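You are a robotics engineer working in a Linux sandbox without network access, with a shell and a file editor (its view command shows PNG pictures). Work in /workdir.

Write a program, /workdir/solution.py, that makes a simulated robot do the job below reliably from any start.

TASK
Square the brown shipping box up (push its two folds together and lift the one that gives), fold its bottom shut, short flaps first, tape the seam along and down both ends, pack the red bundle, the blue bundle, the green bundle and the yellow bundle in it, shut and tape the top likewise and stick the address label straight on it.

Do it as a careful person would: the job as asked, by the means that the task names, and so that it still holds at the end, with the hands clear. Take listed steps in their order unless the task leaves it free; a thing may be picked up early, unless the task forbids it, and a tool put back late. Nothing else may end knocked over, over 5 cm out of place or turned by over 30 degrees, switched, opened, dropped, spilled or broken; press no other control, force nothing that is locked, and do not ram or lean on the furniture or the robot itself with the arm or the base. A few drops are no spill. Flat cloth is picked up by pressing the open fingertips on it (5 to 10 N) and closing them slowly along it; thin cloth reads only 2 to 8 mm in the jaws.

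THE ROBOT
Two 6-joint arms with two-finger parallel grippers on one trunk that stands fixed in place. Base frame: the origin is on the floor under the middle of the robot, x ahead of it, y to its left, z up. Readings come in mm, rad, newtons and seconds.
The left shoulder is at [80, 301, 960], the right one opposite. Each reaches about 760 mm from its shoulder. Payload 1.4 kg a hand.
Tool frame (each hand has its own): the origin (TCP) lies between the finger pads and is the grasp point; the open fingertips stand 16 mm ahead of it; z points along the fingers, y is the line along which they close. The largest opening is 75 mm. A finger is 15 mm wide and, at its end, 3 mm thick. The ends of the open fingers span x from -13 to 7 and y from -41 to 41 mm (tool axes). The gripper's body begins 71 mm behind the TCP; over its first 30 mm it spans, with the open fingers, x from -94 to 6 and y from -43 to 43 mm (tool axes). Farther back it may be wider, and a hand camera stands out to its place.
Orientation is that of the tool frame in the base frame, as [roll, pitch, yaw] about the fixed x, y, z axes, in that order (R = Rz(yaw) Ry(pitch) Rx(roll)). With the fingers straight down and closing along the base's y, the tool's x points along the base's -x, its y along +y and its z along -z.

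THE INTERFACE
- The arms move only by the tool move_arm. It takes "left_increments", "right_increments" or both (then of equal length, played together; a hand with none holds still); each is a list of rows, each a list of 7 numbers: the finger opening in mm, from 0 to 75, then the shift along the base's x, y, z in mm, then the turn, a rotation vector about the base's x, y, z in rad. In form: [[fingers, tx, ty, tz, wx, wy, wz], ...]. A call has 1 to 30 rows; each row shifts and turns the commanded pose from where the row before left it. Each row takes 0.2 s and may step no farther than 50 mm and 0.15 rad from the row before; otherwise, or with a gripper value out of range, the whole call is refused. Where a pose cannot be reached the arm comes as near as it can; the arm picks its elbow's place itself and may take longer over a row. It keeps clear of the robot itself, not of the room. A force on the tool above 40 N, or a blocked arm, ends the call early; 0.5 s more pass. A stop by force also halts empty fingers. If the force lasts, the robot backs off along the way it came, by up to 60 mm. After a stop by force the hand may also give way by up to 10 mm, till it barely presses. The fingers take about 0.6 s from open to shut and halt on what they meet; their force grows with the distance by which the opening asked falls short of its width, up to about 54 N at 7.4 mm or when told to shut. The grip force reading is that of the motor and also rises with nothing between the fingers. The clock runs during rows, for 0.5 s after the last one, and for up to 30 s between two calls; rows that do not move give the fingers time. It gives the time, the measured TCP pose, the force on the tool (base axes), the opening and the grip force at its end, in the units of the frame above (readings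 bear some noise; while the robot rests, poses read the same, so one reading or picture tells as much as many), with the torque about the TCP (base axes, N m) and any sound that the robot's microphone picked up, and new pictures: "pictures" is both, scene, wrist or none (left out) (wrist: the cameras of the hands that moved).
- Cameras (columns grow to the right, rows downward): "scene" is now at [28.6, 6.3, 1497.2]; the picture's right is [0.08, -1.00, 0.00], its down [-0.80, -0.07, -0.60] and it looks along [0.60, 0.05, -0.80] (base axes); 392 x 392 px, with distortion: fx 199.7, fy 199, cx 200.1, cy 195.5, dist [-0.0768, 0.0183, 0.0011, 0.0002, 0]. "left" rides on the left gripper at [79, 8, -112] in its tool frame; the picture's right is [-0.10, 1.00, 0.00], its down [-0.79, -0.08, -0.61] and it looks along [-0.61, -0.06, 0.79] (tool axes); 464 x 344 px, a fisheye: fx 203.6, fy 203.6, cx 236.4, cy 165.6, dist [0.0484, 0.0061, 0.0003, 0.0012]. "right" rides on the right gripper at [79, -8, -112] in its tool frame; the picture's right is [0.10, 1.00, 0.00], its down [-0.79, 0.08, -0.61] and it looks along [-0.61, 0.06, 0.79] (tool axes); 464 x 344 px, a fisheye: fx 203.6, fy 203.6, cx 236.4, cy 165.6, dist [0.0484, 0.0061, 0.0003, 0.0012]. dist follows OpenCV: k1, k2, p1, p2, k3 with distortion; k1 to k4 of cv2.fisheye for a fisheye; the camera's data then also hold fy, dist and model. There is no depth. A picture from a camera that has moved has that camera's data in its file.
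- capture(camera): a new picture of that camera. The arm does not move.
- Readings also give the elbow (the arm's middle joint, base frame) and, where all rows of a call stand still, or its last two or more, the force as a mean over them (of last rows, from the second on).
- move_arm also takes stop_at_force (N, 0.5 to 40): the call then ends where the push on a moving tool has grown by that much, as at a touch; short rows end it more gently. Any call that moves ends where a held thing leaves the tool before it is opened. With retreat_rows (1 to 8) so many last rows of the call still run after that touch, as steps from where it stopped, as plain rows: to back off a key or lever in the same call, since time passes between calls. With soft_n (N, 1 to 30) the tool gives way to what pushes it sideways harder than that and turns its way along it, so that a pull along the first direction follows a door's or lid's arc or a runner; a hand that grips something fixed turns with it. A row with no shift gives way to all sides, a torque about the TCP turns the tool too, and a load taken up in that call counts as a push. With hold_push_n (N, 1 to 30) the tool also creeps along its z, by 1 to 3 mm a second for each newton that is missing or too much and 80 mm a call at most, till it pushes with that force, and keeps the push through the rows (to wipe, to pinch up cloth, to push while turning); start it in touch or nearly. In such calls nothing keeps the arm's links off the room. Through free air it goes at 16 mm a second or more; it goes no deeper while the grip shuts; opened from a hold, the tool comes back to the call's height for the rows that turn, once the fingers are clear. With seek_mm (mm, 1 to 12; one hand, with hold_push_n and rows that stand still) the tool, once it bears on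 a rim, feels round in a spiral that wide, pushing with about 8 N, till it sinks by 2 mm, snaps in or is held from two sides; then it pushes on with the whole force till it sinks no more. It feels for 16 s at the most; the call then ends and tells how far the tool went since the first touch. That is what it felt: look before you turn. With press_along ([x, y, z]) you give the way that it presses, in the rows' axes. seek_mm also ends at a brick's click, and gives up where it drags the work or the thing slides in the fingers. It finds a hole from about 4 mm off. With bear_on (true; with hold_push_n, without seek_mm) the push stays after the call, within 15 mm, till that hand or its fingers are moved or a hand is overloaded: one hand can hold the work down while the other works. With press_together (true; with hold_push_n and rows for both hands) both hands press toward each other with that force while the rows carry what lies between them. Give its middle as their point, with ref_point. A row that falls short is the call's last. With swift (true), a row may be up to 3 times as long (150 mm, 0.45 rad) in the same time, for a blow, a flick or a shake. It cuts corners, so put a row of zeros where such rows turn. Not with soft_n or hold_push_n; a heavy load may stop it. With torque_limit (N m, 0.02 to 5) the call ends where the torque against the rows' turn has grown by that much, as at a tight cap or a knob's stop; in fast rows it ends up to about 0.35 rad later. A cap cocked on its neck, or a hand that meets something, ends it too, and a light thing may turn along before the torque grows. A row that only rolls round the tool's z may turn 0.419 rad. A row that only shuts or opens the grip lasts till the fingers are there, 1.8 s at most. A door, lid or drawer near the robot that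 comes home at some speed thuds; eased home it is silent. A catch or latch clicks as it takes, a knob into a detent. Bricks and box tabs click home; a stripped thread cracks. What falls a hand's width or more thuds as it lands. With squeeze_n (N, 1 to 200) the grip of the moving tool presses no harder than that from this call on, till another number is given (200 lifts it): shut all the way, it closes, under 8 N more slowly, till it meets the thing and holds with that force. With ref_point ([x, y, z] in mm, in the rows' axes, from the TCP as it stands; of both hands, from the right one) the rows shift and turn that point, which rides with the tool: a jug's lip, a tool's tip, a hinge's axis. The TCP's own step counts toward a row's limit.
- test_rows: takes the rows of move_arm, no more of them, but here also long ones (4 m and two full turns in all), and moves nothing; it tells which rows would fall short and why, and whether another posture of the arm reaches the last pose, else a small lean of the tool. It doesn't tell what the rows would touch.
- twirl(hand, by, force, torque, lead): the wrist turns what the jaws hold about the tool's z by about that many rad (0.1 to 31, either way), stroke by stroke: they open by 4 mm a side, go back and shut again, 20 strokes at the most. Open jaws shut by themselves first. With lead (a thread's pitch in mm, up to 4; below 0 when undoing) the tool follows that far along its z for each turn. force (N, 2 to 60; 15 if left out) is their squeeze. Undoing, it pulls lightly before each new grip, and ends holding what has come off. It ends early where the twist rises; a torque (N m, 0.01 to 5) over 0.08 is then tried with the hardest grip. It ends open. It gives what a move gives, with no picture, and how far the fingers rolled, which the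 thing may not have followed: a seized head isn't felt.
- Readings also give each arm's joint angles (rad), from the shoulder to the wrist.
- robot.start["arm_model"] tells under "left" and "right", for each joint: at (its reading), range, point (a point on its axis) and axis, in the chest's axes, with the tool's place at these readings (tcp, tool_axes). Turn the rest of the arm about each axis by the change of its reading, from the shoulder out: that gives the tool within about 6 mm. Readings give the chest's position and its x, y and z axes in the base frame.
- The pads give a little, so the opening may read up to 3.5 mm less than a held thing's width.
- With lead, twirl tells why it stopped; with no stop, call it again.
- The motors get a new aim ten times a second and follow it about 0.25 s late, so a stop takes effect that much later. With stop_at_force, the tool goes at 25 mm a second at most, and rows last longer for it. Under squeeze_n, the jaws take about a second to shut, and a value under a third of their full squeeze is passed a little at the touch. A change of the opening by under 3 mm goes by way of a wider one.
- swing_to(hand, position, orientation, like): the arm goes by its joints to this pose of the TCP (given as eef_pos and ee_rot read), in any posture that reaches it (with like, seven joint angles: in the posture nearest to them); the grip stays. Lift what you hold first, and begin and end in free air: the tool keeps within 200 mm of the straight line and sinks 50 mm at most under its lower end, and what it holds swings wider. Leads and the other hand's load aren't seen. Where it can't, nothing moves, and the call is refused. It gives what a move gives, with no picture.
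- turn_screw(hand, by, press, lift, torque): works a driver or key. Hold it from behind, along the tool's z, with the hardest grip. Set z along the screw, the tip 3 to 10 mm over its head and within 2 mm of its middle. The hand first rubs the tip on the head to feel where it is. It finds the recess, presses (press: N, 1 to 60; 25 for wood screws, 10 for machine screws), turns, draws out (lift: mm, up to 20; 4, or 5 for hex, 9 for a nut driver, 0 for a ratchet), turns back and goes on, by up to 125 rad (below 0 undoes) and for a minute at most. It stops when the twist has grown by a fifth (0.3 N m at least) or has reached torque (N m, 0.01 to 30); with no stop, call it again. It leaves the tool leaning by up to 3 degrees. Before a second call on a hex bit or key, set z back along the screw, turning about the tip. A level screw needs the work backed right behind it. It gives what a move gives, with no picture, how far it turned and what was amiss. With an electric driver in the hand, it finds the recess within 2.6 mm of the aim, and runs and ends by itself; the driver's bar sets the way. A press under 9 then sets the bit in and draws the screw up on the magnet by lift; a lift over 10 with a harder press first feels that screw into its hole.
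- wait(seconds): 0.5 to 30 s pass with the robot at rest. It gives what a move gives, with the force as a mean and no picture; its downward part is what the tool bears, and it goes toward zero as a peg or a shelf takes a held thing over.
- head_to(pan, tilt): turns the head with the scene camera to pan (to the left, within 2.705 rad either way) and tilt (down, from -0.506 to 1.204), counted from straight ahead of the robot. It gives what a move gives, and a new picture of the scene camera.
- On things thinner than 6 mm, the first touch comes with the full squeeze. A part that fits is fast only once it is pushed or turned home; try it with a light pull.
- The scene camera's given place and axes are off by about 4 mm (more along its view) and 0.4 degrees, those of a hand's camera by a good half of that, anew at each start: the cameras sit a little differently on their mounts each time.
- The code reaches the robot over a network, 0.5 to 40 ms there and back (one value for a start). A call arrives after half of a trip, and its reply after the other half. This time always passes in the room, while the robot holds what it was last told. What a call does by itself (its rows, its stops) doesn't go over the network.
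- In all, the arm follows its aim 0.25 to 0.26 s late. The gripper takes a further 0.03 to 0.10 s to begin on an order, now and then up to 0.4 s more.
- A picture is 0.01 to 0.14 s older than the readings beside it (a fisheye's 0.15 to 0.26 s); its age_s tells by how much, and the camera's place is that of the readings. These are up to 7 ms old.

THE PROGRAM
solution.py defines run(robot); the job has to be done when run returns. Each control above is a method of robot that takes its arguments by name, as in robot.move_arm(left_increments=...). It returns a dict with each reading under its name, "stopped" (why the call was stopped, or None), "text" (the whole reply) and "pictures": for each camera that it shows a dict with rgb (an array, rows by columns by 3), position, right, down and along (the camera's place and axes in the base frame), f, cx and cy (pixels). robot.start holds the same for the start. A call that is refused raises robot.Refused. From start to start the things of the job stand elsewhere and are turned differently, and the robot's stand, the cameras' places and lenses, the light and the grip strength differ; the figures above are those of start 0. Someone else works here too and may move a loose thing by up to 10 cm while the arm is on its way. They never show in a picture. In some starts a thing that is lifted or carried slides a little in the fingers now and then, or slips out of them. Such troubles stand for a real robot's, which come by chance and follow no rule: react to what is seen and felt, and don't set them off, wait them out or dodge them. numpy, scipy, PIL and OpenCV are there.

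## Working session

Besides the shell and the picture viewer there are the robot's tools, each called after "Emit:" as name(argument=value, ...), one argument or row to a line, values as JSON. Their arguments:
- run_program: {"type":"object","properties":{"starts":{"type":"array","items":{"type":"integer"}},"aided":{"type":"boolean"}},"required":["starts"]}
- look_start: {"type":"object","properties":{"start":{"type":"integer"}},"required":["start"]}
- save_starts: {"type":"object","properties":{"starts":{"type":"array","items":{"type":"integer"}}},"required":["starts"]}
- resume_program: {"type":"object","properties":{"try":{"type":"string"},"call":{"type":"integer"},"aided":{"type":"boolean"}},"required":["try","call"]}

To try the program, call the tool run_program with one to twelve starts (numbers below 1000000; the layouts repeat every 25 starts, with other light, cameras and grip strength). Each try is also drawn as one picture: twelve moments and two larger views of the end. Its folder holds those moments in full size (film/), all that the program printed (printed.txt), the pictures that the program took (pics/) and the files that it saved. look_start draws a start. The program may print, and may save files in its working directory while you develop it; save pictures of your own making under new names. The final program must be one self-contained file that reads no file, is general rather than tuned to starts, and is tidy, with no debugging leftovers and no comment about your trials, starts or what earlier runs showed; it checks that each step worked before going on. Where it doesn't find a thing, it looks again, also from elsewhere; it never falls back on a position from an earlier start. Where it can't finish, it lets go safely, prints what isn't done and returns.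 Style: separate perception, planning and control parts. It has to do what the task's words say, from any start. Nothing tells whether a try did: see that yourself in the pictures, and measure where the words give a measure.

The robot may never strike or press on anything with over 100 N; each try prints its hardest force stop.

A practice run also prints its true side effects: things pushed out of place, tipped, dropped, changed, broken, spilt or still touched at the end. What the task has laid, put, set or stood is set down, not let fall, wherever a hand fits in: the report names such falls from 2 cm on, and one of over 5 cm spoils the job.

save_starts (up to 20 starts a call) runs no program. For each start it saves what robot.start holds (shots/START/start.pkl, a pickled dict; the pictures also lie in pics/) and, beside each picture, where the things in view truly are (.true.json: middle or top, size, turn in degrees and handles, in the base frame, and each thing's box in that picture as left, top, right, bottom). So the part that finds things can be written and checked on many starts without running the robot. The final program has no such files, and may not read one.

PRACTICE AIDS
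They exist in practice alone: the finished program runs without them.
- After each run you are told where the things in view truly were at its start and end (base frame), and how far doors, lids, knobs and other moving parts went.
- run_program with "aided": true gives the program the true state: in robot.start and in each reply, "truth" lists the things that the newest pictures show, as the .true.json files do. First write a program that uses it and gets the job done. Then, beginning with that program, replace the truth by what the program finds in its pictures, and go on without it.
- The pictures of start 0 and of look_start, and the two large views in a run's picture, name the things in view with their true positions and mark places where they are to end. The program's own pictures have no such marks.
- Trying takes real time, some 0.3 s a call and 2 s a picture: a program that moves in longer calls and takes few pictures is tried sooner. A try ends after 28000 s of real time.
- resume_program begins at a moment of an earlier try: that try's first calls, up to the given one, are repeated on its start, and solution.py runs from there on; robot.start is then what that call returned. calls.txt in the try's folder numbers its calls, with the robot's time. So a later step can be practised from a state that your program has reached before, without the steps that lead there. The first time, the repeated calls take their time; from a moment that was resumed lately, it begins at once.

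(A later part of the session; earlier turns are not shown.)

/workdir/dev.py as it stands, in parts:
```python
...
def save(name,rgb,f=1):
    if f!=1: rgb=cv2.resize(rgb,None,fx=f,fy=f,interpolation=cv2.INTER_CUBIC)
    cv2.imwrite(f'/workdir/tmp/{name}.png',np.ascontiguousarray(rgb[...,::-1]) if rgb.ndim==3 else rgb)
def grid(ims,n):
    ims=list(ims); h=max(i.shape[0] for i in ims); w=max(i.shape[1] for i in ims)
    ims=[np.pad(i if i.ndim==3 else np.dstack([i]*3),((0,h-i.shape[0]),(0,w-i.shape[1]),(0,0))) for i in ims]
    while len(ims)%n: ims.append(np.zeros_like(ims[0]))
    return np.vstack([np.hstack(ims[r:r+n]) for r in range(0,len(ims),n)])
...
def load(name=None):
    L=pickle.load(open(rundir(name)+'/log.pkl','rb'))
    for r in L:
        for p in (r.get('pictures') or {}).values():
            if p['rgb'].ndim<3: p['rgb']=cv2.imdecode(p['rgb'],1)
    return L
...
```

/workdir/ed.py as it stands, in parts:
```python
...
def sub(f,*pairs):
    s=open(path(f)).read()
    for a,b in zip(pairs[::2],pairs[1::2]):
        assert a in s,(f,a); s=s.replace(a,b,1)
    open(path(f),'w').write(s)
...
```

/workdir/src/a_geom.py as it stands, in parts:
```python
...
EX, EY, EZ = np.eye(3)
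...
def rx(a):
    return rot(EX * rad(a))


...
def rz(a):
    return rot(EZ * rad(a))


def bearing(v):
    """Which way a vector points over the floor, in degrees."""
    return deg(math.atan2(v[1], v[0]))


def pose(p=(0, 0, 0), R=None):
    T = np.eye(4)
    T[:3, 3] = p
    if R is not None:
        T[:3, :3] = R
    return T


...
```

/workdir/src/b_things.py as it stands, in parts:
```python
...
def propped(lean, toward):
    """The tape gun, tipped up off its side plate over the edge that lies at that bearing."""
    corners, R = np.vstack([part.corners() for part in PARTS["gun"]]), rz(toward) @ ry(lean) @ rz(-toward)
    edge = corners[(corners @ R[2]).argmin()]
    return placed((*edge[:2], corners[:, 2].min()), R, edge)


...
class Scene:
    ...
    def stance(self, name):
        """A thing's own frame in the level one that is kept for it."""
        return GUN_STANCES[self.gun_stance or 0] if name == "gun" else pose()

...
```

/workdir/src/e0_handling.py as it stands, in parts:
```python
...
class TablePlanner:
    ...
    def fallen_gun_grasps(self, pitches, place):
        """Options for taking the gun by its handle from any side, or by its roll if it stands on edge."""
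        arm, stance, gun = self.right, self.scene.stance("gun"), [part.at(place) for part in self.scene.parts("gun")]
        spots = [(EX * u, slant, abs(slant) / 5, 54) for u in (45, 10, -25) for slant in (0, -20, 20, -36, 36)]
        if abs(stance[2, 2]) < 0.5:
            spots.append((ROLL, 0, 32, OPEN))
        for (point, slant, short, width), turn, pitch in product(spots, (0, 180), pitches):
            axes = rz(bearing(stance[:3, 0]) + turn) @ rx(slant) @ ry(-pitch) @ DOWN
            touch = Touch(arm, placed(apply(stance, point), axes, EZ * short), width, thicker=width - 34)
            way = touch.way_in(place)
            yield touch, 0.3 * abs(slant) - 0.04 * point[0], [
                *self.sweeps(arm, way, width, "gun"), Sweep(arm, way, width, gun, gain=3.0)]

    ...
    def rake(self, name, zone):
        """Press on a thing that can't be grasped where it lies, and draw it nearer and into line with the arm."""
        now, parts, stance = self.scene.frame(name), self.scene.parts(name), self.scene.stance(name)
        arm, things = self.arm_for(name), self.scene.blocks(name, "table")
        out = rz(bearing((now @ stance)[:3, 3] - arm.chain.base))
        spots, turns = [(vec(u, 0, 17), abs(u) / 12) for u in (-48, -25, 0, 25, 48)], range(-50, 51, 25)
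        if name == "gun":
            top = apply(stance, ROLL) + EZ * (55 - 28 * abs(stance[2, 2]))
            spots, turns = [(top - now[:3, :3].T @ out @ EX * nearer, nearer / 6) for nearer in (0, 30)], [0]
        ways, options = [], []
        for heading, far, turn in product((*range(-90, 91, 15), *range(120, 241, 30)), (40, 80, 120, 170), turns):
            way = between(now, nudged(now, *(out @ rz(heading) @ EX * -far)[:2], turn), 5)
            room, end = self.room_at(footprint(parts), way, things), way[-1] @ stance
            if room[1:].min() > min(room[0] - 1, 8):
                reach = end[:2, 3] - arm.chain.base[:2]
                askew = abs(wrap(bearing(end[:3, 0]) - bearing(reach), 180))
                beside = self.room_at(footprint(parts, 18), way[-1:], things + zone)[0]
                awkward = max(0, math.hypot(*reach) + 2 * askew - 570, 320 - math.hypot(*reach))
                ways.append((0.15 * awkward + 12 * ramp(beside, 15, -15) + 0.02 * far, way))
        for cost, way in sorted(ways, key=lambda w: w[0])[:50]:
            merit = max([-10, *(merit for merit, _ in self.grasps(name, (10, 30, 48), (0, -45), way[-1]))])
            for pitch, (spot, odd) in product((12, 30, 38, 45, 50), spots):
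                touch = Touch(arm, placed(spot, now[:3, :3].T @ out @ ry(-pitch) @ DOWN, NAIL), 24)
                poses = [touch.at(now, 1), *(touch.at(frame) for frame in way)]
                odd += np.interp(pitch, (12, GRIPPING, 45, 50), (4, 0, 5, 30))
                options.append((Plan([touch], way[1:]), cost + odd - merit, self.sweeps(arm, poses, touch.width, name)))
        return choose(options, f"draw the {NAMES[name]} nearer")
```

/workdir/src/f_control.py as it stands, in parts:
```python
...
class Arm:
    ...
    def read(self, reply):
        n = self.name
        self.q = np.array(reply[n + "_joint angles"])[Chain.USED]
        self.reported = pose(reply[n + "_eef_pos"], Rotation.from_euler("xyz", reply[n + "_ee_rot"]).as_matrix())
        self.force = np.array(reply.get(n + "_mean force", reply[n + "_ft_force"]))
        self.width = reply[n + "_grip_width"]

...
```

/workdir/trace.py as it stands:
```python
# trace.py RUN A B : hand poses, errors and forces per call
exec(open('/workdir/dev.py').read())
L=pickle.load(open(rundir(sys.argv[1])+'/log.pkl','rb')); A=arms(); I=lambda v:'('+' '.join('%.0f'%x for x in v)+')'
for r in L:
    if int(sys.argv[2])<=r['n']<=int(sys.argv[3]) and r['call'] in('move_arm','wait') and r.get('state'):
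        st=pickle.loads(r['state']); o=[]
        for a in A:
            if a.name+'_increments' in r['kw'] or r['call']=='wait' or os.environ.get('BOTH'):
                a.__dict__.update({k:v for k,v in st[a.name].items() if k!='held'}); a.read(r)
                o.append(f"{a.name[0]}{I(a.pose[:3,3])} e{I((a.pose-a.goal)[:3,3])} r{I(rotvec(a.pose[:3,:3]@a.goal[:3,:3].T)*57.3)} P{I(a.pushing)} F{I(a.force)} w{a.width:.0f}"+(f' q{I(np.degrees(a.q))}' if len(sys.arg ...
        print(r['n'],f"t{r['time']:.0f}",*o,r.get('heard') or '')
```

```bash
cd /workdir && cat src/c3_eyes.py && grep -n "stance\|Trying\|gun" runs/073_start129/out.txt | cut -c1-200 | head -40
```

```text
# ============================================================================
# Perception: keeping the scene up to date
# ============================================================================
class Eyes:
    """Finds the things in views and notes them in the scene."""
    # where on the table a thing is sought: height of its frame, middle and half size of the region, turns
    REGIONS = {"box": ((260, 0, 0), (400, 520), range(-45, 46, 5)),
               "gun": ((300, -300, 29), (380, 420), range(0, 360, 10)),
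               "feeder": ((250, -370, 75), (300, 270), range(-60, 61, 10)),
               **{colour: ((300, 230, 17), (340, 460), range(0, 360, 15)) for colour in BUNDLES}}
    SURE = {"box": 0.7, "gun": 0.45, "feeder": 0.72, **{colour: 0.42 for colour in BUNDLES}}

    def __init__(self, scene):
        self.scene, self.lit_card = scene, None

    def survey(self, view):
        """Find the furniture, in a view that the arms keep out of."""
        self.scene.places.update(table=find_table(view), leaflet=find_leaflet(view))

    def find(self, name, views, behind=()):
        """Fit a thing where it is thought to be, else search for it. Gives the sighting, if there is one."""
        scene = self.scene
        if name == "gun" and scene.gun_stance is None:
            return self.find_fallen_gun(views)
        parts, others = scene.parts(name), scene.blocks(name, "table", *behind)
        middle, half, turns = self.REGIONS[name]
        around, expected = scene.places["table"] @ pose(middle), None
        if scene.knows(name):
            expected = Sighting(views, lambda: parts, scene.frame(name), others)
            if name == "box":
                around, half = scene.frame(name), (380, 380)

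        def credible(sighting):
            hidden = expected and expected.shown < 0.6
            strayed = expected and gap(sighting.place, scene.frame(name))[0] > 130
            return sighting.shown > 0.5 and scene.on_table(sighting.place) and not (strayed and hidden)

        sightings = [expected] if expected else []
        confirmed = expected and expected.worth > self.SURE[name] + 0.12 and (
            name == "box" or expected.shown > 0.6 and gap(expected.place, scene.frame(name))[0] < 25)
        if not confirmed:
            guesses = [place for view in views for place in likely_places(view, parts, around, half, turns, others)]
            sightings += filter(credible, (Sighting(views, lambda: parts, guess, others) for guess in guesses))
        best = max(sightings, key=lambda s: s.worth * (0.5 + 0.5 * s.shown) + 0.08 * (s is expected), default=None)
        stayed = name in BUNDLES and best is expected is not None and near(best.place, scene.frame(name), 12, 0.2)
        if not best or best.worth < (0.26 if stayed else self.SURE[name]):      # a hand's shadow greys a bundle
            return None
        if name == "feeder":        # its own shadow skews its outline, but not the label's
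            best.place[:3, :3] = Sighting(views, lambda: [LABEL], best.place).place[:3, :3]
        scene.put(name, best.place)
        return best

    def find_fallen_gun(self, views):
        scene, found = self.scene, {}
        for scene.gun_stance in range(len(GUN_STANCES)):
            scene.places.pop("gun", None)
            if sighting := self.find("gun", views, ["leaflet"]):
                found[scene.gun_stance] = sighting
        scene.gun_stance = max(found, key=lambda stance: found[stance].explains, default=None)
        if found:
            scene.put("gun", found[scene.gun_stance].place)
        return found.get(scene.gun_stance)

    def brightness(self, view, box):
        """Of the box's top, against the table's."""
        height = max(part.corners()[:, 2].max() for part in box.parts)
        top = apply(box.foot, lattice(range(-60, 61, 10), range(-60, 61, 10), [height]))
        table = apply(self.scene.places["table"], lattice(range(30, 400, 20), range(-600, 600, 20), [0]))
        return np.divide(*(np.median(view.sample(points[None]).mean(-1)) for points in (top, table)))

    def turned(self, view, after, before):
        """Whether the box was turned. Its outlines are alike, but an open end looks dark, and a shut one taped."""
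        def fit(box):
            sighting = Sighting([view], lambda: box.parts, box.foot, self.scene.blocks("box", "table"))
            box = box.changed(foot=sighting.place)
            lit = ramp(self.brightness(view, box) / self.lit_card, 0.98, 1.14)
            if box.upright and box.upper == box.SHUT:
                return sighting.worth + 0.2 * ramp(self.tape(view, box).mean(), 0.3, 0.8), box
            return sighting.worth + 0.06 * (1 - lit if box.upright else lit), box

        worths, boxes = zip(*map(fit, (after, before)))
        best = int(worths[1] > worths[0] + 0.03)
        self.scene.box = boxes[best]
        return not best

    @staticmethod
    def grasp(arm, views):
        """The tool's pose in the frame of what it holds, which may have slid between the pads."""
        pads = pose(R=rx(90))
        parts = [part.at(inv(pads)) for part in arm.held]
        sighting = Sighting(views, lambda: parts, arm.pose @ pads)
        return arm.grasp @ pads @ inv(sighting.place) @ arm.pose if sighting.worth > 0.4 else arm.grasp

    def packed(self, name, view, guess=None):
        """Whether a bundle's band shows in the box. If so, the bundle's place there is noted."""
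        foot, layer = self.scene.box.foot, len(self.scene.packed) // 2
        patch = Patch(view, foot @ pose(EZ * (42 + 34 * layer)), (115, 80), 2.0)
        band = np.argwhere(cv2.erode(np.uint8(patch.evidence(name) > 0), np.ones((3, 3))))[:, ::-1]
        if len(band) * patch.pitch ** 2 < 350:
            return False
        if guess is None:
            guess = patch.frame @ pose((*(patch.corner + patch.pitch * np.median(band, axis=0)), -17))
        self.scene.packed[name] = inv(foot) @ Sighting([view], lambda: PARTS[name], guess).place
        return True

    @staticmethod
    def tape(view, box):
        """Where tape shows over the seam: at points from the lid's far end on, and last on the near wall."""
        seam = np.vstack([lattice(np.arange(110, -111, -10), [0], [0]), lattice([-box.LENGTH / 2], [0], (-14, -24, -34))])
        points = apply(box.foot @ box.lid, seam[:, None] + np.outer((-6, 6, -65, -50, 50, 65), EY))
        red, green, _ = np.moveaxis(view.sample(points, view.balanced), -1, 0) + 1
        redder = (red / green)[:, :2].min(1) / np.median((red / green)[:, 2:], axis=1)
        return np.r_[redder[:-3] > 1.12, redder[-3:].mean() > 1.035]        # seen at a slant, it looks pale

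    def label_taken(self, views):
        """Whether the feeder's top shows dark where the label lay."""
        points = apply(self.scene.frame("feeder"), lattice(range(-10, 51, 10), range(-25, 26, 10), [0]))[None]
        return sum(np.sum(np.sign(view.sample(points).mean(-1) - 0.85 * np.median(view.rgb[view.clear > 0]))
                          * view.sample(points, view.clear)) for view in views) <= 0

    @staticmethod
    def label(views, guess):
        """The label's frame, if it shows near the guess."""
        sighting = Sighting(views, lambda: [LABEL], guess)
        return sighting.place if sighting.worth > 0.5 else None

    def shear(self, views, guesses):
        """Fit the box with the angle between its walls left open, from the best of some guessed boxes."""
        def fit(box):
            return Sighting(views, lambda angle: sheared(angle).parts, box.foot, others, [box.shear], [4])

        def sheared(angle):
            return guesses[0].changed(shear=np.clip(angle, Carton.FLAT, Carton.OVERBENT))

        others = self.scene.blocks("box", "table")
        best = max(map(fit, guesses), key=lambda s: s.worth)
        self.scene.box = sheared(*best.unknowns).changed(foot=best.place)
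        return self.scene.box.shear


2:[245] see1 gun [ 639 -497] 14 moved120 err[128 -11 180] 
3:[249] see2 gun [ 637 -490] 15 moved7 err[ 126   -4 -179] 
4:[250] see1 gun [ 637 -481] 17 moved9 err[ 125    6 -177] 
5:[254] see2 gun [ 638 -489] 16 moved8 err[ 126   -2 -178] 
6:[265] see1 gun [ 685 -477] 19 moved11 err[ 125   11 -175] 
7:[270] see2 gun [ 684 -487] 17 moved8 err[ 124    2 -177] 
8:[280] see1 gun [ 668 -471] 18 moved21 err[ 124   10 -176] 
9:Trying again: there is no room or reach to draw the tape gun nearer.
10:[290] see2 gun [ 670 -481] 16 moved13 err[ 126   -1 -178] 
11:[301] see1 gun [ 715 -474] 18 moved6 err[ 123    7 -176] 
12:[302] see1 gun [ 716 -471] 18 moved4 err[ 124   10 -176] 
13:[306] see2 gun [ 717 -478] 17 moved7 err[ 125    3 -177] 
14:[317] see1 gun [ 699 -470] 19 moved22 err[ 124   12 -175] 
15:[322] see2 gun [ 700 -479] 17 moved10 err[ 125    3 -177] 
16:[333] see1 gun [ 677 -464] 19 moved20 err[ 125   13 -176] 
17:[334] see1 gun [ 677 -470] 18 moved6 err[ 125    7 -177] 
18:[338] see2 gun [ 679 -476] 17 moved6 err[ 127    1 -178] 
19:[348] see1 gun [ 722 -474] 18 moved5 err[ 124    8 -176] 
20:[353] see2 gun [ 725 -481] 17 moved10 err[ 126    1 -177] 
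21:Trying again: the tape gun can't be laid the right way up.
22:[366] see1 gun [ 700 -465] 19 moved18 err[ 124   14 -175] 
23:[371] see2 gun [ 703 -485] 15 moved17 err[ 128   -5 -179] 
24:[380] see1 gun [ 677 -464] 19 moved21 err[ 124   12 -176] 
25:[385] see2 gun [ 679 -469] 18 moved6 err[ 126    6 -177] 
26:[395] see1 gun [ 723 -463] 19 moved4 err[ 123   11 -176] 
27:[396] see1 gun [ 722 -458] 20 moved5 err[ 121   17 -175] 
28:Trying again: there is no room or reach to draw the tape gun nearer.
29:[400] see1 gun [ 725 -464] 18 moved7 err[ 125   10 -177] 
30:[405] see2 gun [ 724 -468] 18 moved4 err[ 124    6 -177] 
46:<run_path>.NoRoom: there is no room or reach to move the tape gun
62:    job.take_gun()
64:  File "solution.py", line 2417, in take_gun
65:    self.lay_gun_flat()
67:  File "solution.py", line 2412, in lay_gun_flat
68:    self.shift("gun", [])
71:    self.drag(name, self.approach(name, self.plan.rake, name, zone), 10 if name == "gun" else 5)
79:<run_path>.NoRoom: there is no room or reach to draw the tape gun nearer
```

```bash
cd /workdir && sed -n 1,30p runs/072_start114/out.txt | cut -c1-220; cat show.py | head -40; sed -n '285,312p' runs/072_start114/calls.txt | cut -c1-160
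```

```text
== 5 taping the bottom [230] t=356
[231] see1 gun [ 638 -288] -25 moved120 err[  98  -83 -179] 
[236] see2 gun NOT FOUND 
[242] see2 gun NOT FOUND 
  [249] ! right hand out of reach, approached as far as the arm can: row 6 (row 6: the arm would meet the robot's body; short by 6.0 mm and 0.0 rad)
Trying again: the robot stopped a move (out of reach).
  [251] ! right hand out of reach, approached as far as the arm can: row 1 (row 1: the arm would meet the robot's body; short by 10.0 mm and 0.0 rad)
[255] see1 gun [ 580 -285] -28 moved57 
[259] see2 gun [ 576 -292] -29 moved8 err[ 90 -93 180] 
[264] see2 gun NOT FOUND 
[266] see1 gun [ 581 -289] -28 moved6 
[270] see2 gun NOT FOUND 
  [277] ! right hand out of reach, approached as far as the arm can: row 4 (row 4: the arm would meet the robot's body; short by 10.0 mm and 0.0 rad)
Trying again: the robot stopped a move (out of reach).
[283] see1 gun [ 570 -213] -9 moved77 
[287] see2 gun [ 567 -215] -10 moved4 err[ 113  -56 -180] 
[303] stance None None None true [[277.0, -561.0, 908.0]] 90
[306] stance None None None true [[277.0, -561.0, 908.0]] 90
[307] stance 1 0.56 [ 570. -585.  760.] true [[277.0, -561.0, 908.0]] 90
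[307] see1 gun [ 690 -598] -6 err[442  -6 -26] 
[311] see2 gun NOT FOUND 
[313] see1 gun NOT FOUND 
[317] see2 gun NOT FOUND 
[322] see2 gun NOT FOUND 
[326] see1 gun NOT FOUND 
[331] see1 gun NOT FOUND 
Trying again: the tape gun isn't to be seen.
[336] see1 gun NOT FOUND 
[337] see1 gun NOT FOUND 
[341] see2 gun NOT FOUND 
# usage: show.py [run] [cols] [scale] [call numbers...]  -> tmp/a.png, montage of tagged pictures
exec(open('/workdir/dev.py').read())
a=sys.argv[1:]+['']*3; L=load(a[0] if a[0] not in('','-') else None); sel=[int(x) for x in a[3:] if x]; ims=[]
for r in L:
    if (r['n'] in sel) if sel else 'tag' in r:
        for c,p in r['pictures'].items():
            if c=='scene':
                v=View(p); u=v.project(vec(450,0,850)); k=p['f']*.58
                im=cv2.warpAffine(p['rgb'],np.float32([[k/232,0,u[0]-k],[0,k/232,u[1]-k*172/232]]),(464,344),flags=cv2.INTER_CUBIC|cv2.WARP_INVERSE_MAP)
            else: im=p['rgb'][::-1,::-1].copy()
            cv2.putText(im,f"{r['n']} {r.get('tag','')}",(4,14),0,.5,(255,255,0)); ims.append(im)
save('a',grid(ims,int(a[1] or 3)),float(a[2] or 1))
285 455.9 s capture
286 456.9 s wait
287 457.0 s capture
288 463.5 s move_arm
289 464.2 s move_arm
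290 464.9 s move_arm
291 466.9 s move_arm
292 468.8 s move_arm
293 471.0 s move_arm
294 480.1 s move_arm
295 481.4 s move_arm
296 482.5 s move_arm
297 483.7 s move_arm
298 486.4 s move_arm
299 487.4 s move_arm
300 488.9 s move_arm
301 490.2 s move_arm
302 495.4 s move_arm
303 495.5 s capture
304 500.0 s move_arm
305 501.0 s wait
306 501.1 s capture
307 506.3 s capture
308 515.4 s move_arm
309 515.4 s capture
310 516.4 s wait
311 516.5 s capture
312 520.5 s move_arm
```

```bash
cd /workdir && cat src/b_things.py
```

```text
# ============================================================================
# Shapes of the things (mm)
# ============================================================================
TABLE = 740.0
BUNDLES = ("red", "blue", "green", "yellow")
NAMES = {"box": "box", "gun": "tape gun", "feeder": "label feeder", **{c: c + " bundle" for c in BUNDLES}}
HANDS = ("left", "right")
OPEN, SHUT = 75.0, 0.0              # of the jaws
EASE = np.zeros(3)                  # no push
DOWN = aim(-EZ, -EX)                # tool axes with the fingers straight down
TIP = vec(0, 0, 16)                 # between the fingertips, in the tool frame
NAIL = vec(6, 0, 16)                # the fingertips' edge on the camera side
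KNUCKLE = vec(-13, 0, 16)           # and on the other side
RIGHT_NAIL = NAIL - EY * OPEN / 2
GRIPPING = 34                       # degrees; fingertips that lean farther than this on a surface slide over it
ROLLER = vec(235, -30, 0)           # in the tape gun's frame: origin in the handle, x toward the head
ROLL = vec(129, 27, 0)


class Block:
    """A cuboid part of a thing."""
    UNIT = lattice((-1, 1), (-1, 1), (-1, 1))

    def __init__(self, place, size, colour=None):
        self.place = pose(place) if len(place) == 3 else place
        self.half, self.colour = np.asarray(size, float) / 2, colour

    def at(self, frame):
        return type(self)(frame @ self.place, 2 * self.half, self.colour)

    def shows_from(self, eye):
        return bool(self.colour)

    def corners(self):
        return apply(self.place, self.UNIT * self.half)

    def filling(self, spacing=18):
        points = apply(self.place, lattice(*(np.linspace(-h, h, 2 + int(2 * h / spacing)) for h in self.half)))
        return np.vstack([self.corners(), points[self.distance(points) < 0.1]])

    def excess(self, local):
        return np.abs(local) - self.half

    def distance(self, points):
        d = self.excess(apply(inv(self.place), points))
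        return np.sqrt((np.maximum(d, 0) ** 2).sum(-1)) + np.minimum(d.max(-1), 0)


class Drum(Block):
    """A round part, with its axis along z."""
    UNIT = np.array([(math.cos(a), math.sin(a), z) for a in np.arange(20) * np.pi / 10 for z in (-1, 1)])

    def excess(self, local):
        return np.stack([np.hypot(local[..., 0], local[..., 1]), np.abs(local[..., 2])], -1) - self.half[1:]


class Face(Block):
    """A thin part that shows only from its z side."""

    def shows_from(self, eye):
        return apply(inv(self.place), eye)[2] > 0


class Disc(Face, Drum):
    """A round face."""


def bundle_parts(colour):
    return [Block((0, 0, 0), (135, 45, 34)), *(Block((0, y, 0), (38, 0, 34), colour) for y in (-22.5, 22.5)),
            Block((-9, 0, 17), (117, 43, 0), "white"), Drum((45, 0, 17), (44, 44, 0), "white"),
            Block((0, 0, 17), (38, 45, 0), colour), Block((-57, 0, 17), (7, 40, 0), colour)]


LABEL = Block((0, 0, 0), (114, 76, 0), "white")
LEAFLET = Block(pose(R=ry(29)) @ pose((0, 0, 151.5)), (0, 422, 303))
PARTS = {
    "table": [Block((360, 0, -25), (720, 1300, 50))],
    "leaflet": [LEAFLET],
    "feeder": [Block((27, 0, -38), (118, 120, 74), "dark"), LABEL, Block((-45, 0, -38), (20, 72, 74))],
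    "label": [Block((5, 0, -12), (104, 76, 28))],       # as it droops from the jaws
    "gun": [Block((135, -20, -27), (230, 25, 4)), Block((225, -15, 0), (25, 40, 54)), Drum(ROLLER, (24, 24, 54)),
            Drum(ROLL, (110, 110, 48), "orange"), Disc(ROLL + 25 * EZ, (76, 76, 2), "blue"),
            Disc(pose(ROLL - 25 * EZ, rx(180)), (76, 76, 2), "blue"), Face(pose((115, 9, -28), rx(180)), (126, 62, 2)),
            Block((0, 0, 0), (122, 22, 32), "blue")],
    **{colour: bundle_parts(colour) for colour in BUNDLES},
}
BODY = [Block((40, 0, 760), (250, 870, 200)), Drum((-45, 0, 1200), (70, 70, 700))]


def propped(lean, toward):
    """The tape gun, tipped up off its side plate over the edge that lies at that bearing."""
    corners, R = np.vstack([part.corners() for part in PARTS["gun"]]), rz(toward) @ ry(lean) @ rz(-toward)
    edge = corners[(corners @ R[2]).argmin()]
    return placed((*edge[:2], corners[:, 2].min()), R, edge)


GUN_EDGES = (112, 46, -96)          # those that it can stand on: roll and handle, roll and head, belly
GUN_STANCES = [pose(), propped(176, 180), *(propped(90, edge) for edge in GUN_EDGES)]    # the first is the right one


class Carton:
    """The box, in the frame of its foot on the table. Its middle has x along the seam, z toward the upper flaps."""
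    LENGTH, WIDTH, HEIGHT, FLAP, CARD = 248.0, 178.0, 102.0, 86.0, 4.0
    OPEN, AJAR, SHUT = (0, 0, 0, 0), (88, 88, 51, 51), (90, 90, 90, 90)   # flaps at +x, -x, +y, -y
    HINGES = [pose(R=rz(turn)) @ pose((out, 0, up))
              for turn, out, up in ((0, 122, 47), (180, 122, 47), (90, 87, 51), (-90, 87, 51))]
    LYING = ry(-90) @ rz(-90)       # on a long wall, with the z end toward the robot
    FLAT, OVERBENT = 2.0, 135.0     # the least and the greatest shear: the angle between the walls at a fold

    def __init__(self, foot, stance=np.eye(3), shear=90.0, upper=OPEN, lower=OPEN):
        self.foot, self.stance, self.shear, self.upper, self.lower = foot, stance, shear, upper, lower
        panels = [p.at(pose(R=stance)) for p in self.panels()]
        height = -min(p.corners()[:, 2].min() for p in panels)
        self.parts = [p.at(pose(EZ * height)) for p in panels]
        self.middle = pose(EZ * height, stance)
        self.lid = self.middle @ pose(EZ * (self.HEIGHT + self.CARD) / 2)      # the middle of the shut upper face
        self.yaw, self.upright = bearing(foot[:3, 0]), abs(stance[2, 2]) > 0.9

    def changed(self, **changes):
        fields = {k: getattr(self, k) for k in ("foot", "stance", "shear", "upper", "lower")}
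        return Carton(**{**fields, **changes})

    def bent(self, k, angle):
        return self.changed(upper=(*self.upper[:k], angle, *self.upper[k + 1:]))

    def panels(self):
        lean = rz(self.shear - 90)
        for k, hinge in enumerate(self.HINGES):
            out = hinge[:3, 0]
            inside = pose(120 * out, lean @ hinge[:3, :3]) if k < 2 else pose(lean @ out * 85, hinge[:3, :3])
            wall, span = inside @ pose(EX * self.CARD / 2), (174 if k < 2 else 244)
            yield Block(wall, (self.CARD, span, 2 * hinge[2, 3]), "brown")
            for end, angle in ((np.eye(3), self.upper[k]), (rx(180), self.lower[k])):
                flap = wall @ pose(R=end) @ pose(EZ * hinge[2, 3], ry(-angle)) @ pose(EZ * self.FLAP / 2)
                yield Block(flap, (self.CARD, span - 8, self.FLAP), "brown")

    def raised(self, shear):
        """The lying box at another shear, with the wall that it lies on where it is."""
        slide = 85 * (math.cos(rad(self.shear)) - math.cos(rad(shear)))
        return self.changed(foot=self.foot @ pose(EY * slide), shear=shear)

    def settled(self):
        """The same box; if it stands on an end, described from the end that is up."""
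        if not self.upright:
            return self
        foot = self.foot @ pose(R=rz(wrap(bearing(self.stance[:, 0]) + 45, 180) - 45))
        ends = (self.shear, self.upper, self.lower) if self.stance[2, 2] > 0 else (180 - self.shear, self.lower, self.upper)
        return Carton(foot, np.eye(3), *ends)

    def flap(self, k, angle):
        """The frame of upper flap k when folded in by angle: z from its hinge to its rim, x outward."""
        return self.middle @ self.HINGES[k] @ pose(R=ry(-angle))


FLAT_BOX = Carton(pose(), Carton.LYING, Carton.FLAT)


class Scene:
    """Where the things were last seen or put."""

    def __init__(self):
        self.places = {"table": pose((200, 0, TABLE + 85))}     # till it is seen: the table with all that is on it
        self.box, self.packed = None, {}                        # packed things lie in the frame of the box's foot
        self.gun_stance = 0                                     # which of its stances, or None if that isn't known

    def knows(self, name):
        return self.box is not None if name == "box" else name in self.places or name in self.packed

    def frame(self, name):
        if name in self.packed:
            return self.box.foot @ self.packed[name]
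        return self.box.foot if name == "box" else self.places[name]

    def parts(self, name):
        return (self.box or FLAT_BOX).parts if name == "box" else [p.at(self.stance(name)) for p in PARTS[name]]

    def stance(self, name):
        """A thing's own frame in the level one that is kept for it."""
        return GUN_STANCES[self.gun_stance or 0] if name == "gun" else pose()

    def put(self, name, place):
        if name == "box":
            self.box = (self.box or FLAT_BOX).changed(foot=place)
        else:
            self.places[name] = place

    def take(self, name):
        del self.places[name]
        if name == "gun":
            self.gun_stance = None

    def on_table(self, place):
        return self.only("table")[0].distance(vec(*place[:2, 3], TABLE)) < 90

    def only(self, *names):
        return [p.at(self.frame(name)) for name in names if self.knows(name) for p in self.parts(name)]

    def blocks(self, *without):
        return self.only(*(name for name in (*self.places, "box") if name not in without))


@lru_cache(64)
def hand_outline(width):
    """Points on the fingers, the gripper's body and the camera, in the tool frame."""
    parts = []
    for s in np.linspace(0, 1, 8):
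        across = vec(width / 2, width / 2 + 3 + 27 * s)
        parts.append(lattice(np.linspace(-13 - 77 * s, 6, 2 + int(6 * s)), np.r_[across, -across], [16 - 71 * s]))
    parts.append(lattice(np.linspace(-94, 6, 7), np.linspace(-45, 45, 6), [-71, -101]))
    turn = np.linspace(0, 2 * np.pi, 10, endpoint=False)
    parts += [np.c_[34 * np.cos(turn) - 44, 34 * np.sin(turn), np.full(10, z)] for z in (-118, -135)]
    parts.append(lattice([73, 97], [-14, 0, 14], [-103, -127]))
    parts.append(lattice(np.arange(10, 70, 12), [-5, 5], [-118]))
    return np.vstack(parts)


LIMB_RADII = np.r_[np.full(6, 45.0), np.full(6, 38.0), 42, 42, 36]


def limb_outline(points, axes, sense):
    """Middles of balls that fill the upper arm (the first six), the forearm and the wrist."""
    s = np.linspace(0, 1, 6, endpoint=False)[:, None]
    shoulder, elbow, knuckle, wrist = (points[..., k:k + 1, :] for k in (1, 2, 3, 4))
    motor = wrist - 45 * sense * axes[..., 4:5, :]
    return np.concatenate([shoulder + s * (elbow - shoulder), elbow + s * (knuckle - elbow), knuckle, wrist, motor], -2)
```

```bash
cd /workdir && python3 trace.py 072_start114 288 308 | cut -c1-230; python3 show.py 072_start114 3 1 287 303 306 307 311
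```

```text
288 t464 r(469 -193 826) e(-3 6 -7) r(1 1 1) P(0 0 0) F(6 1 -2) w54 
289 t464 r(471 -195 837) e(-2 5 4) r(1 -0 0) P(0 0 0) F(6 2 -1) w54 
290 t465 r(473 -200 837) e(0 -0 4) r(0 -1 -0) P(0 0 0) F(-2 -0 -1) w54 
291 t467 r(475 -199 760) e(2 0 2) r(0 -0 -0) P(0 0 0) F(1 0 1) w54 
292 t469 r(475 -201 758) e(2 -0 0) r(-0 -0 -0) P(0 0 0) F(1 0 2) w22 
293 t471 r(477 -202 831) e(4 -2 -3) r(-0 -1 -0) P(0 0 0) F(-2 0 -4) w22 
294 t480 r(493 -367 943) e(1 1 1) r(0 -0 -0) P(0 0 0) F(0 0 -2) w22 
295 t481 r(494 -367 943) e(2 2 0) r(0 -1 -0) P(0 0 0) F(1 0 -3) w22 
296 t482 r(493 -367 942) e(2 1 -1) r(0 -0 0) P(0 0 0) F(1 -0 -4) w22 
297 t484 r(490 -368 939) e(-1 0 -4) r(0 1 0) P(0 0 0) F(1 1 -4) w22 
298 t486 r(527 -424 924) e(-0 -1 -2) r(-0 1 0) P(0 0 0) F(1 -1 -4) w22 
299 t487 r(527 -425 921) e(-0 -2 -5) r(1 -0 0) P(0 0 0) F(-3 0 1) w22 
300 t489 r(528 -425 922) e(1 -2 -4) r(0 0 0) P(0 0 0) F(-2 -0 1) w64 
301 t490 r(492 -370 941) e(0 -2 -2) r(-1 1 0) P(0 0 0) F(3 1 -3) w64 
302 t495 r(204 -557 1002) e(4 4 2) r(-1 -0 0) P(0 0 0) F(0 0 -2) w75 
304 t500 r(372 -411 1001) e(2 -1 2) r(0 0 -0) P(0 0 0) F(3 -1 2) w75 
305 t501 l(199 558 999) e(-2 -2 -1) r(-0 0 -0) P(0 0 0) F(1 0 0) w75 r(373 -411 1002) e(2 -1 2) r(0 -0 0) P(0 0 0) F(3 -2 2) w75 
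308 t515 r(576 -585 827) e(-3 1 -3) r(0 1 1) P(0 0 0) F(-6 4 0) w54 
```

View /workdir/tmp/a.png

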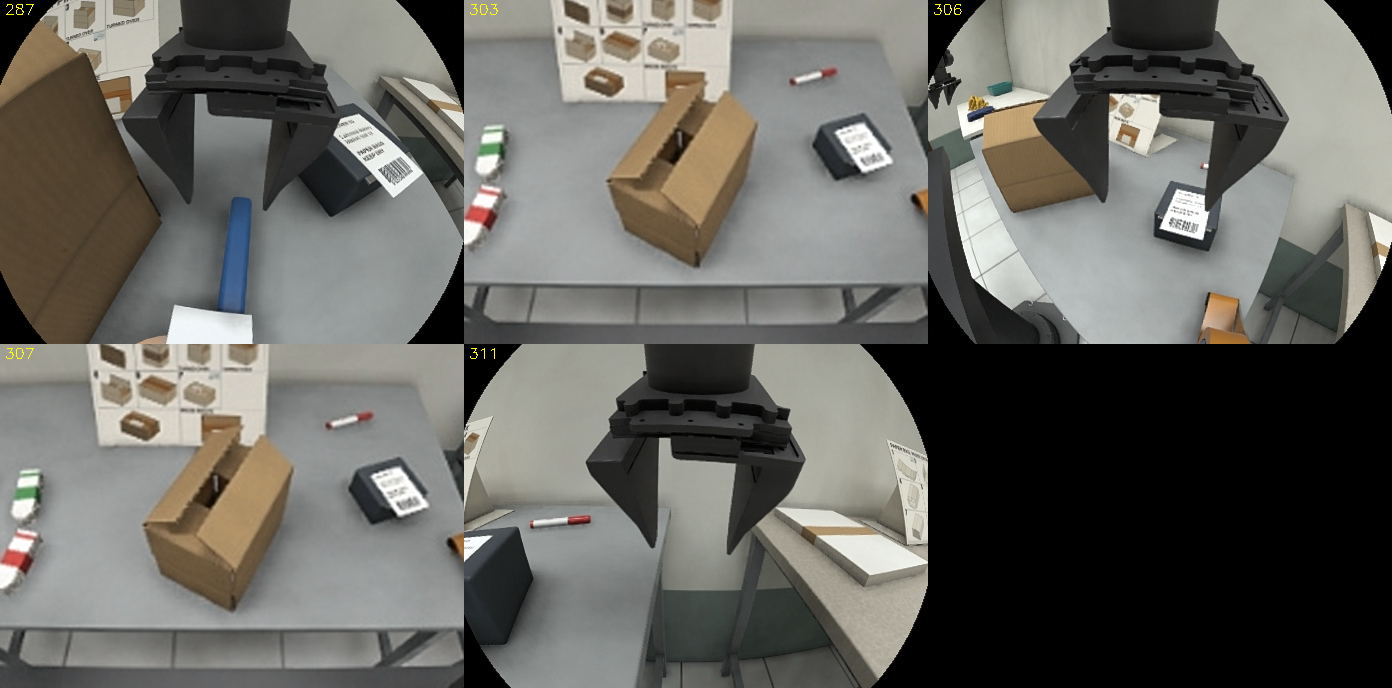

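```bash
cd /workdir && cat > tmp/t1.py <<'E'
exec(open('/workdir/dev.py').read())
L=load('072_start114'); M=load('073_start129')
ims=[r['pictures']['scene']['rgb'] for r in L if r['n']==303]+[r['pictures']['scene']['rgb'] for r in M if r['n'] in(245,301)]
save('a',grid(ims,3),1.3)
E
python3 tmp/t1.py; cat jb.py; cat fallen.py
```

```text
import sys; sys.argv=['x']; __name__='x'
exec(open('/workdir/fake.py').read())
def jobat(run,call):
    f=Fake(); job=Job(f); f.rig=job.rig; restore(job,run,call); return job
def why(sc,n=3,k=-1):
    opts=FAILED[k]; rank=sorted(((min(min(s.reach(),s.room()) for s in sw),n) for n,(_,_,sw) in enumerate(opts[:300])),reverse=True)
    for v,n in rank[:n]:
        m,s=min(enumerate(opts[n][2]),key=lambda s:min(s[1].reach(),s[1].room())); print(f'    {s.arm.name} opt{n} sweep{m} {v:.0f} '+culprit(s,sc))
from functools import lru_cache as _lc
_load=_lc(2)(load)
def views2(run,n,count=2):
    L=_load(run); job=jobat(run,n-1); out=[]
    st=rich(pickle.loads([r for r in L if r['n']==n-1][0]['state']))
    for r in [r for r in L if r['n']<=n and r['pictures']][-count:]:
        (c,p),=r['pictures'].items(); v=View(p,c)
        for a in job.arms: a.__dict__.update(st[a.name]); a.read([x for x in L if x['n']<=n and 'left_eef_pos' in x][-1])
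        if c=='scene': v.pose=v.nominal@st['head']
        else: a=job.rig.arms[c]; v.pose=a.pose@inv(a.reported)@v.pose@a.mount
        for a in job.arms: v.hide(*a.outline(a.q))
        out.append(v)
    job.scene.__dict__.update(st['scene'])
    return job,out
# fallen.py : stance fits of dropped guns
exec(open('/workdir/jb.py').read())
import time
cases=[(f'065_start{s}',None) for s in (0,2,6,8,11,12,36)]+[('064_start86',263),('063_start60',195),('064_start60',634)]
if os.environ.get('C'): cases=[(c.split(':')[0],int(c.split(':')[1])) for c in os.environ['C'].split()]
ims=[]; Eyes.SURE['gun']=0.1
for run,after in cases:
    L=_load(run); n=[r['n'] for r in L if r.get('tag')=='fallen'][0] if after is None else [r['n'] for r in L if r['n']>after and 'scene' in r['pictures']][0]
    job,vs=views2(run,n,1); sc=job.scene; o=[]; t=time.time()
    if sc.box.shear<10: sc.box=None
    for sc.gun_stance in range(5):
        sc.places.pop('gun',None); s=job.eyes.find('gun',vs,['leaflet']); o.append('%.2f'%s.worth if s else ' -- ')
    t=time.time()-t
    sc.gun_stance=None; s=job.eyes.find('gun',vs); T=[x for r in L if n<=r['n']<n+12 for x in r.get('truth') or [] if 'gun' in x['name']]
    if not s: print(run,o); continue
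    G=sc.frame('gun')@sc.stance('gun')
    print(run,n,*o,'|',sc.gun_stance,G[:3,3].round(),round(bearing(G[:3,0])),'|',T and (T[0]['handles'],T[0]['yaw'],T[0]['tilt']),'%.0fs'%t)
    v=vs[0]; u=v.project(apply(G,(100,0,0))); k=7
    im=cv2.warpAffine(v.rgb,np.float32([[1/k,0,u[0]-240/k],[0,1/k,u[1]-200/k]]),(480,400),flags=cv2.INTER_CUBIC|cv2.WARP_INVERSE_MAP)
    for p in sc.only('gun'): cv2.polylines(im,[cv2.convexHull(((v.project(p.corners())-u)*k+(240,200)).astype(np.int32))],True,(0,255,0))
    ims.append(im)
save('a',grid(ims,4),0.75)
```

View /workdir/tmp/a.png

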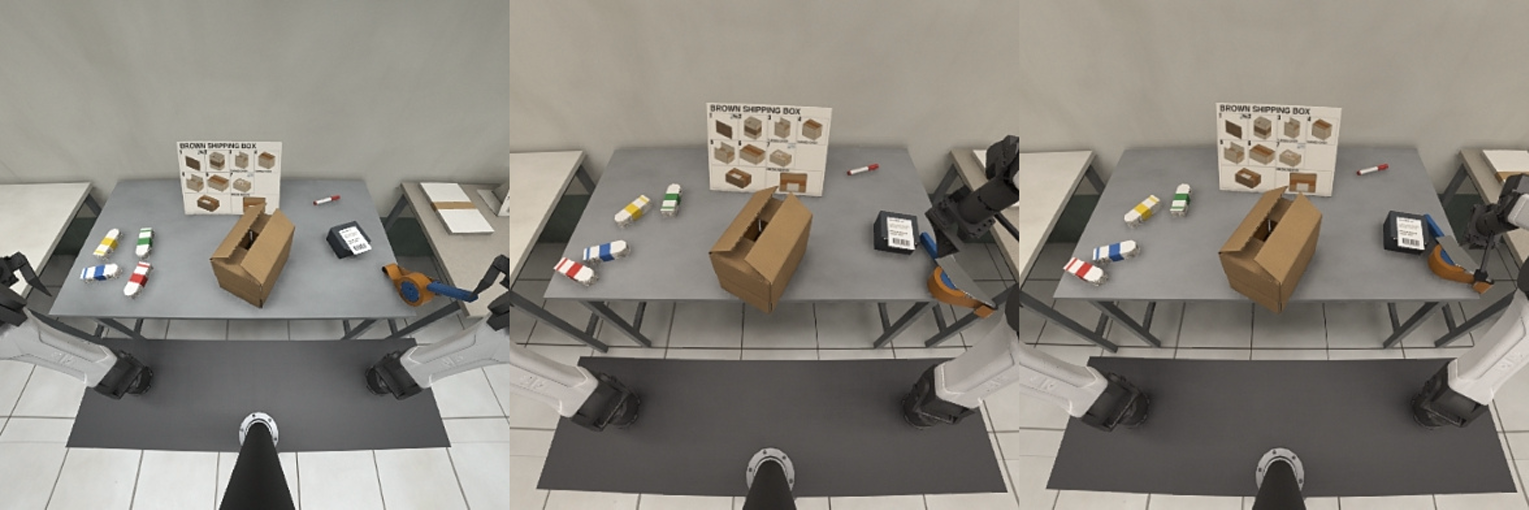

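```bash
cd /workdir && cat ed.py && cat > tmp/e.py <<'E'
exec(open('/workdir/ed.py').read())
sub('b_','''GUN_EDGES = (112, 46, -96)          # those that it can stand on: roll and handle, roll and head, belly
GUN_STANCES = [pose(), propped(176, 180), *(propped(90, edge) for edge in GUN_EDGES)]    # the first is the right one
''','''def centred(T):
    """The same lean and height, but over the origin and heading along x."""
    return pose(EZ * T[2, 3], rz(-bearing(T[:3, 0])) @ T[:3, :3])


GUN_EDGES = (112, 46, -96)          # those that it can stand on: roll and handle, roll and head, belly
GUN_STANCES = [pose(), centred(propped(176, 180)),      # the right way up, upside down, on edge
               *(centred(propped(90, edge)) for edge in GUN_EDGES)]
''')
sub('e0','rz(bearing(stance[:3, 0]) + turn) @ rx(slant)','rz(turn) @ rx(slant)',
 'out = rz(bearing((now @ stance)[:3, 3] - arm.chain.base))','out = rz(bearing(now[:3, 3] - arm.chain.base))',
 'way, things), way[-1] @ stance','way, things), way[-1]')
E
python3 tmp/e.py; C="072_start114:302 073_start129:300 064_start86:263 063_start60:195" python3 fallen.py 2>&1 | tail
```

```text
import glob
def path(f): return glob.glob('/workdir/src/'+f+'*')[0] if '/' not in f else '/workdir/'+f
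def sub(f,*pairs):
    s=open(path(f)).read()
    for a,b in zip(pairs[::2],pairs[1::2]):
        assert a in s,(f,a); s=s.replace(a,b,1)
    open(path(f),'w').write(s)
def span(f,a,b,new):
    """replace from a up to (not including) b"""
    s=open(path(f)).read(); i=s.index(a); j=s.index(b,i+1) if b else len(s); open(path(f),'w').write(s[:i]+new+s[j:])
def method(f,name,new):
    """replace a def (any indentation)"""
    import re
    s=open(path(f)).read(); m=re.search(r'^( *)def '+name+r'\(',s,re.M); e=re.compile(r'\n+(?= {0,%d}\S)|\n*\Z'%len(m[1])).search(s,m.end())
    open(path(f),'w').write(s[:m.start()]+new.strip('\n')+s[e.start():])
072_start114 303 0.30 0.38 0.30 0.68 0.44 | 3 [ 276. -565.  909.] 23 | ([[277.0, -561.0, 908.0]], 20.0, 90) 2s
073_start129 301 0.49 0.71 0.46 0.43 0.37 | 1 [ 601. -510.  760.] -162 | ([[606.0, -516.0, 761.0]], -166.0, 176) 1s
064_start86 268  --  0.32 0.54 0.43 0.47 | 2 [ 647. -268.  773.] 158 | ([[649.0, -261.0, 772.0]], 158.0, 90) 1s
063_start60 200 0.76 0.57 0.48 0.62 0.44 | 0 [ 522. -600.  769.] 61 | ([[525.0, -607.0, 769.0]], 59.0, 0) 2s
```

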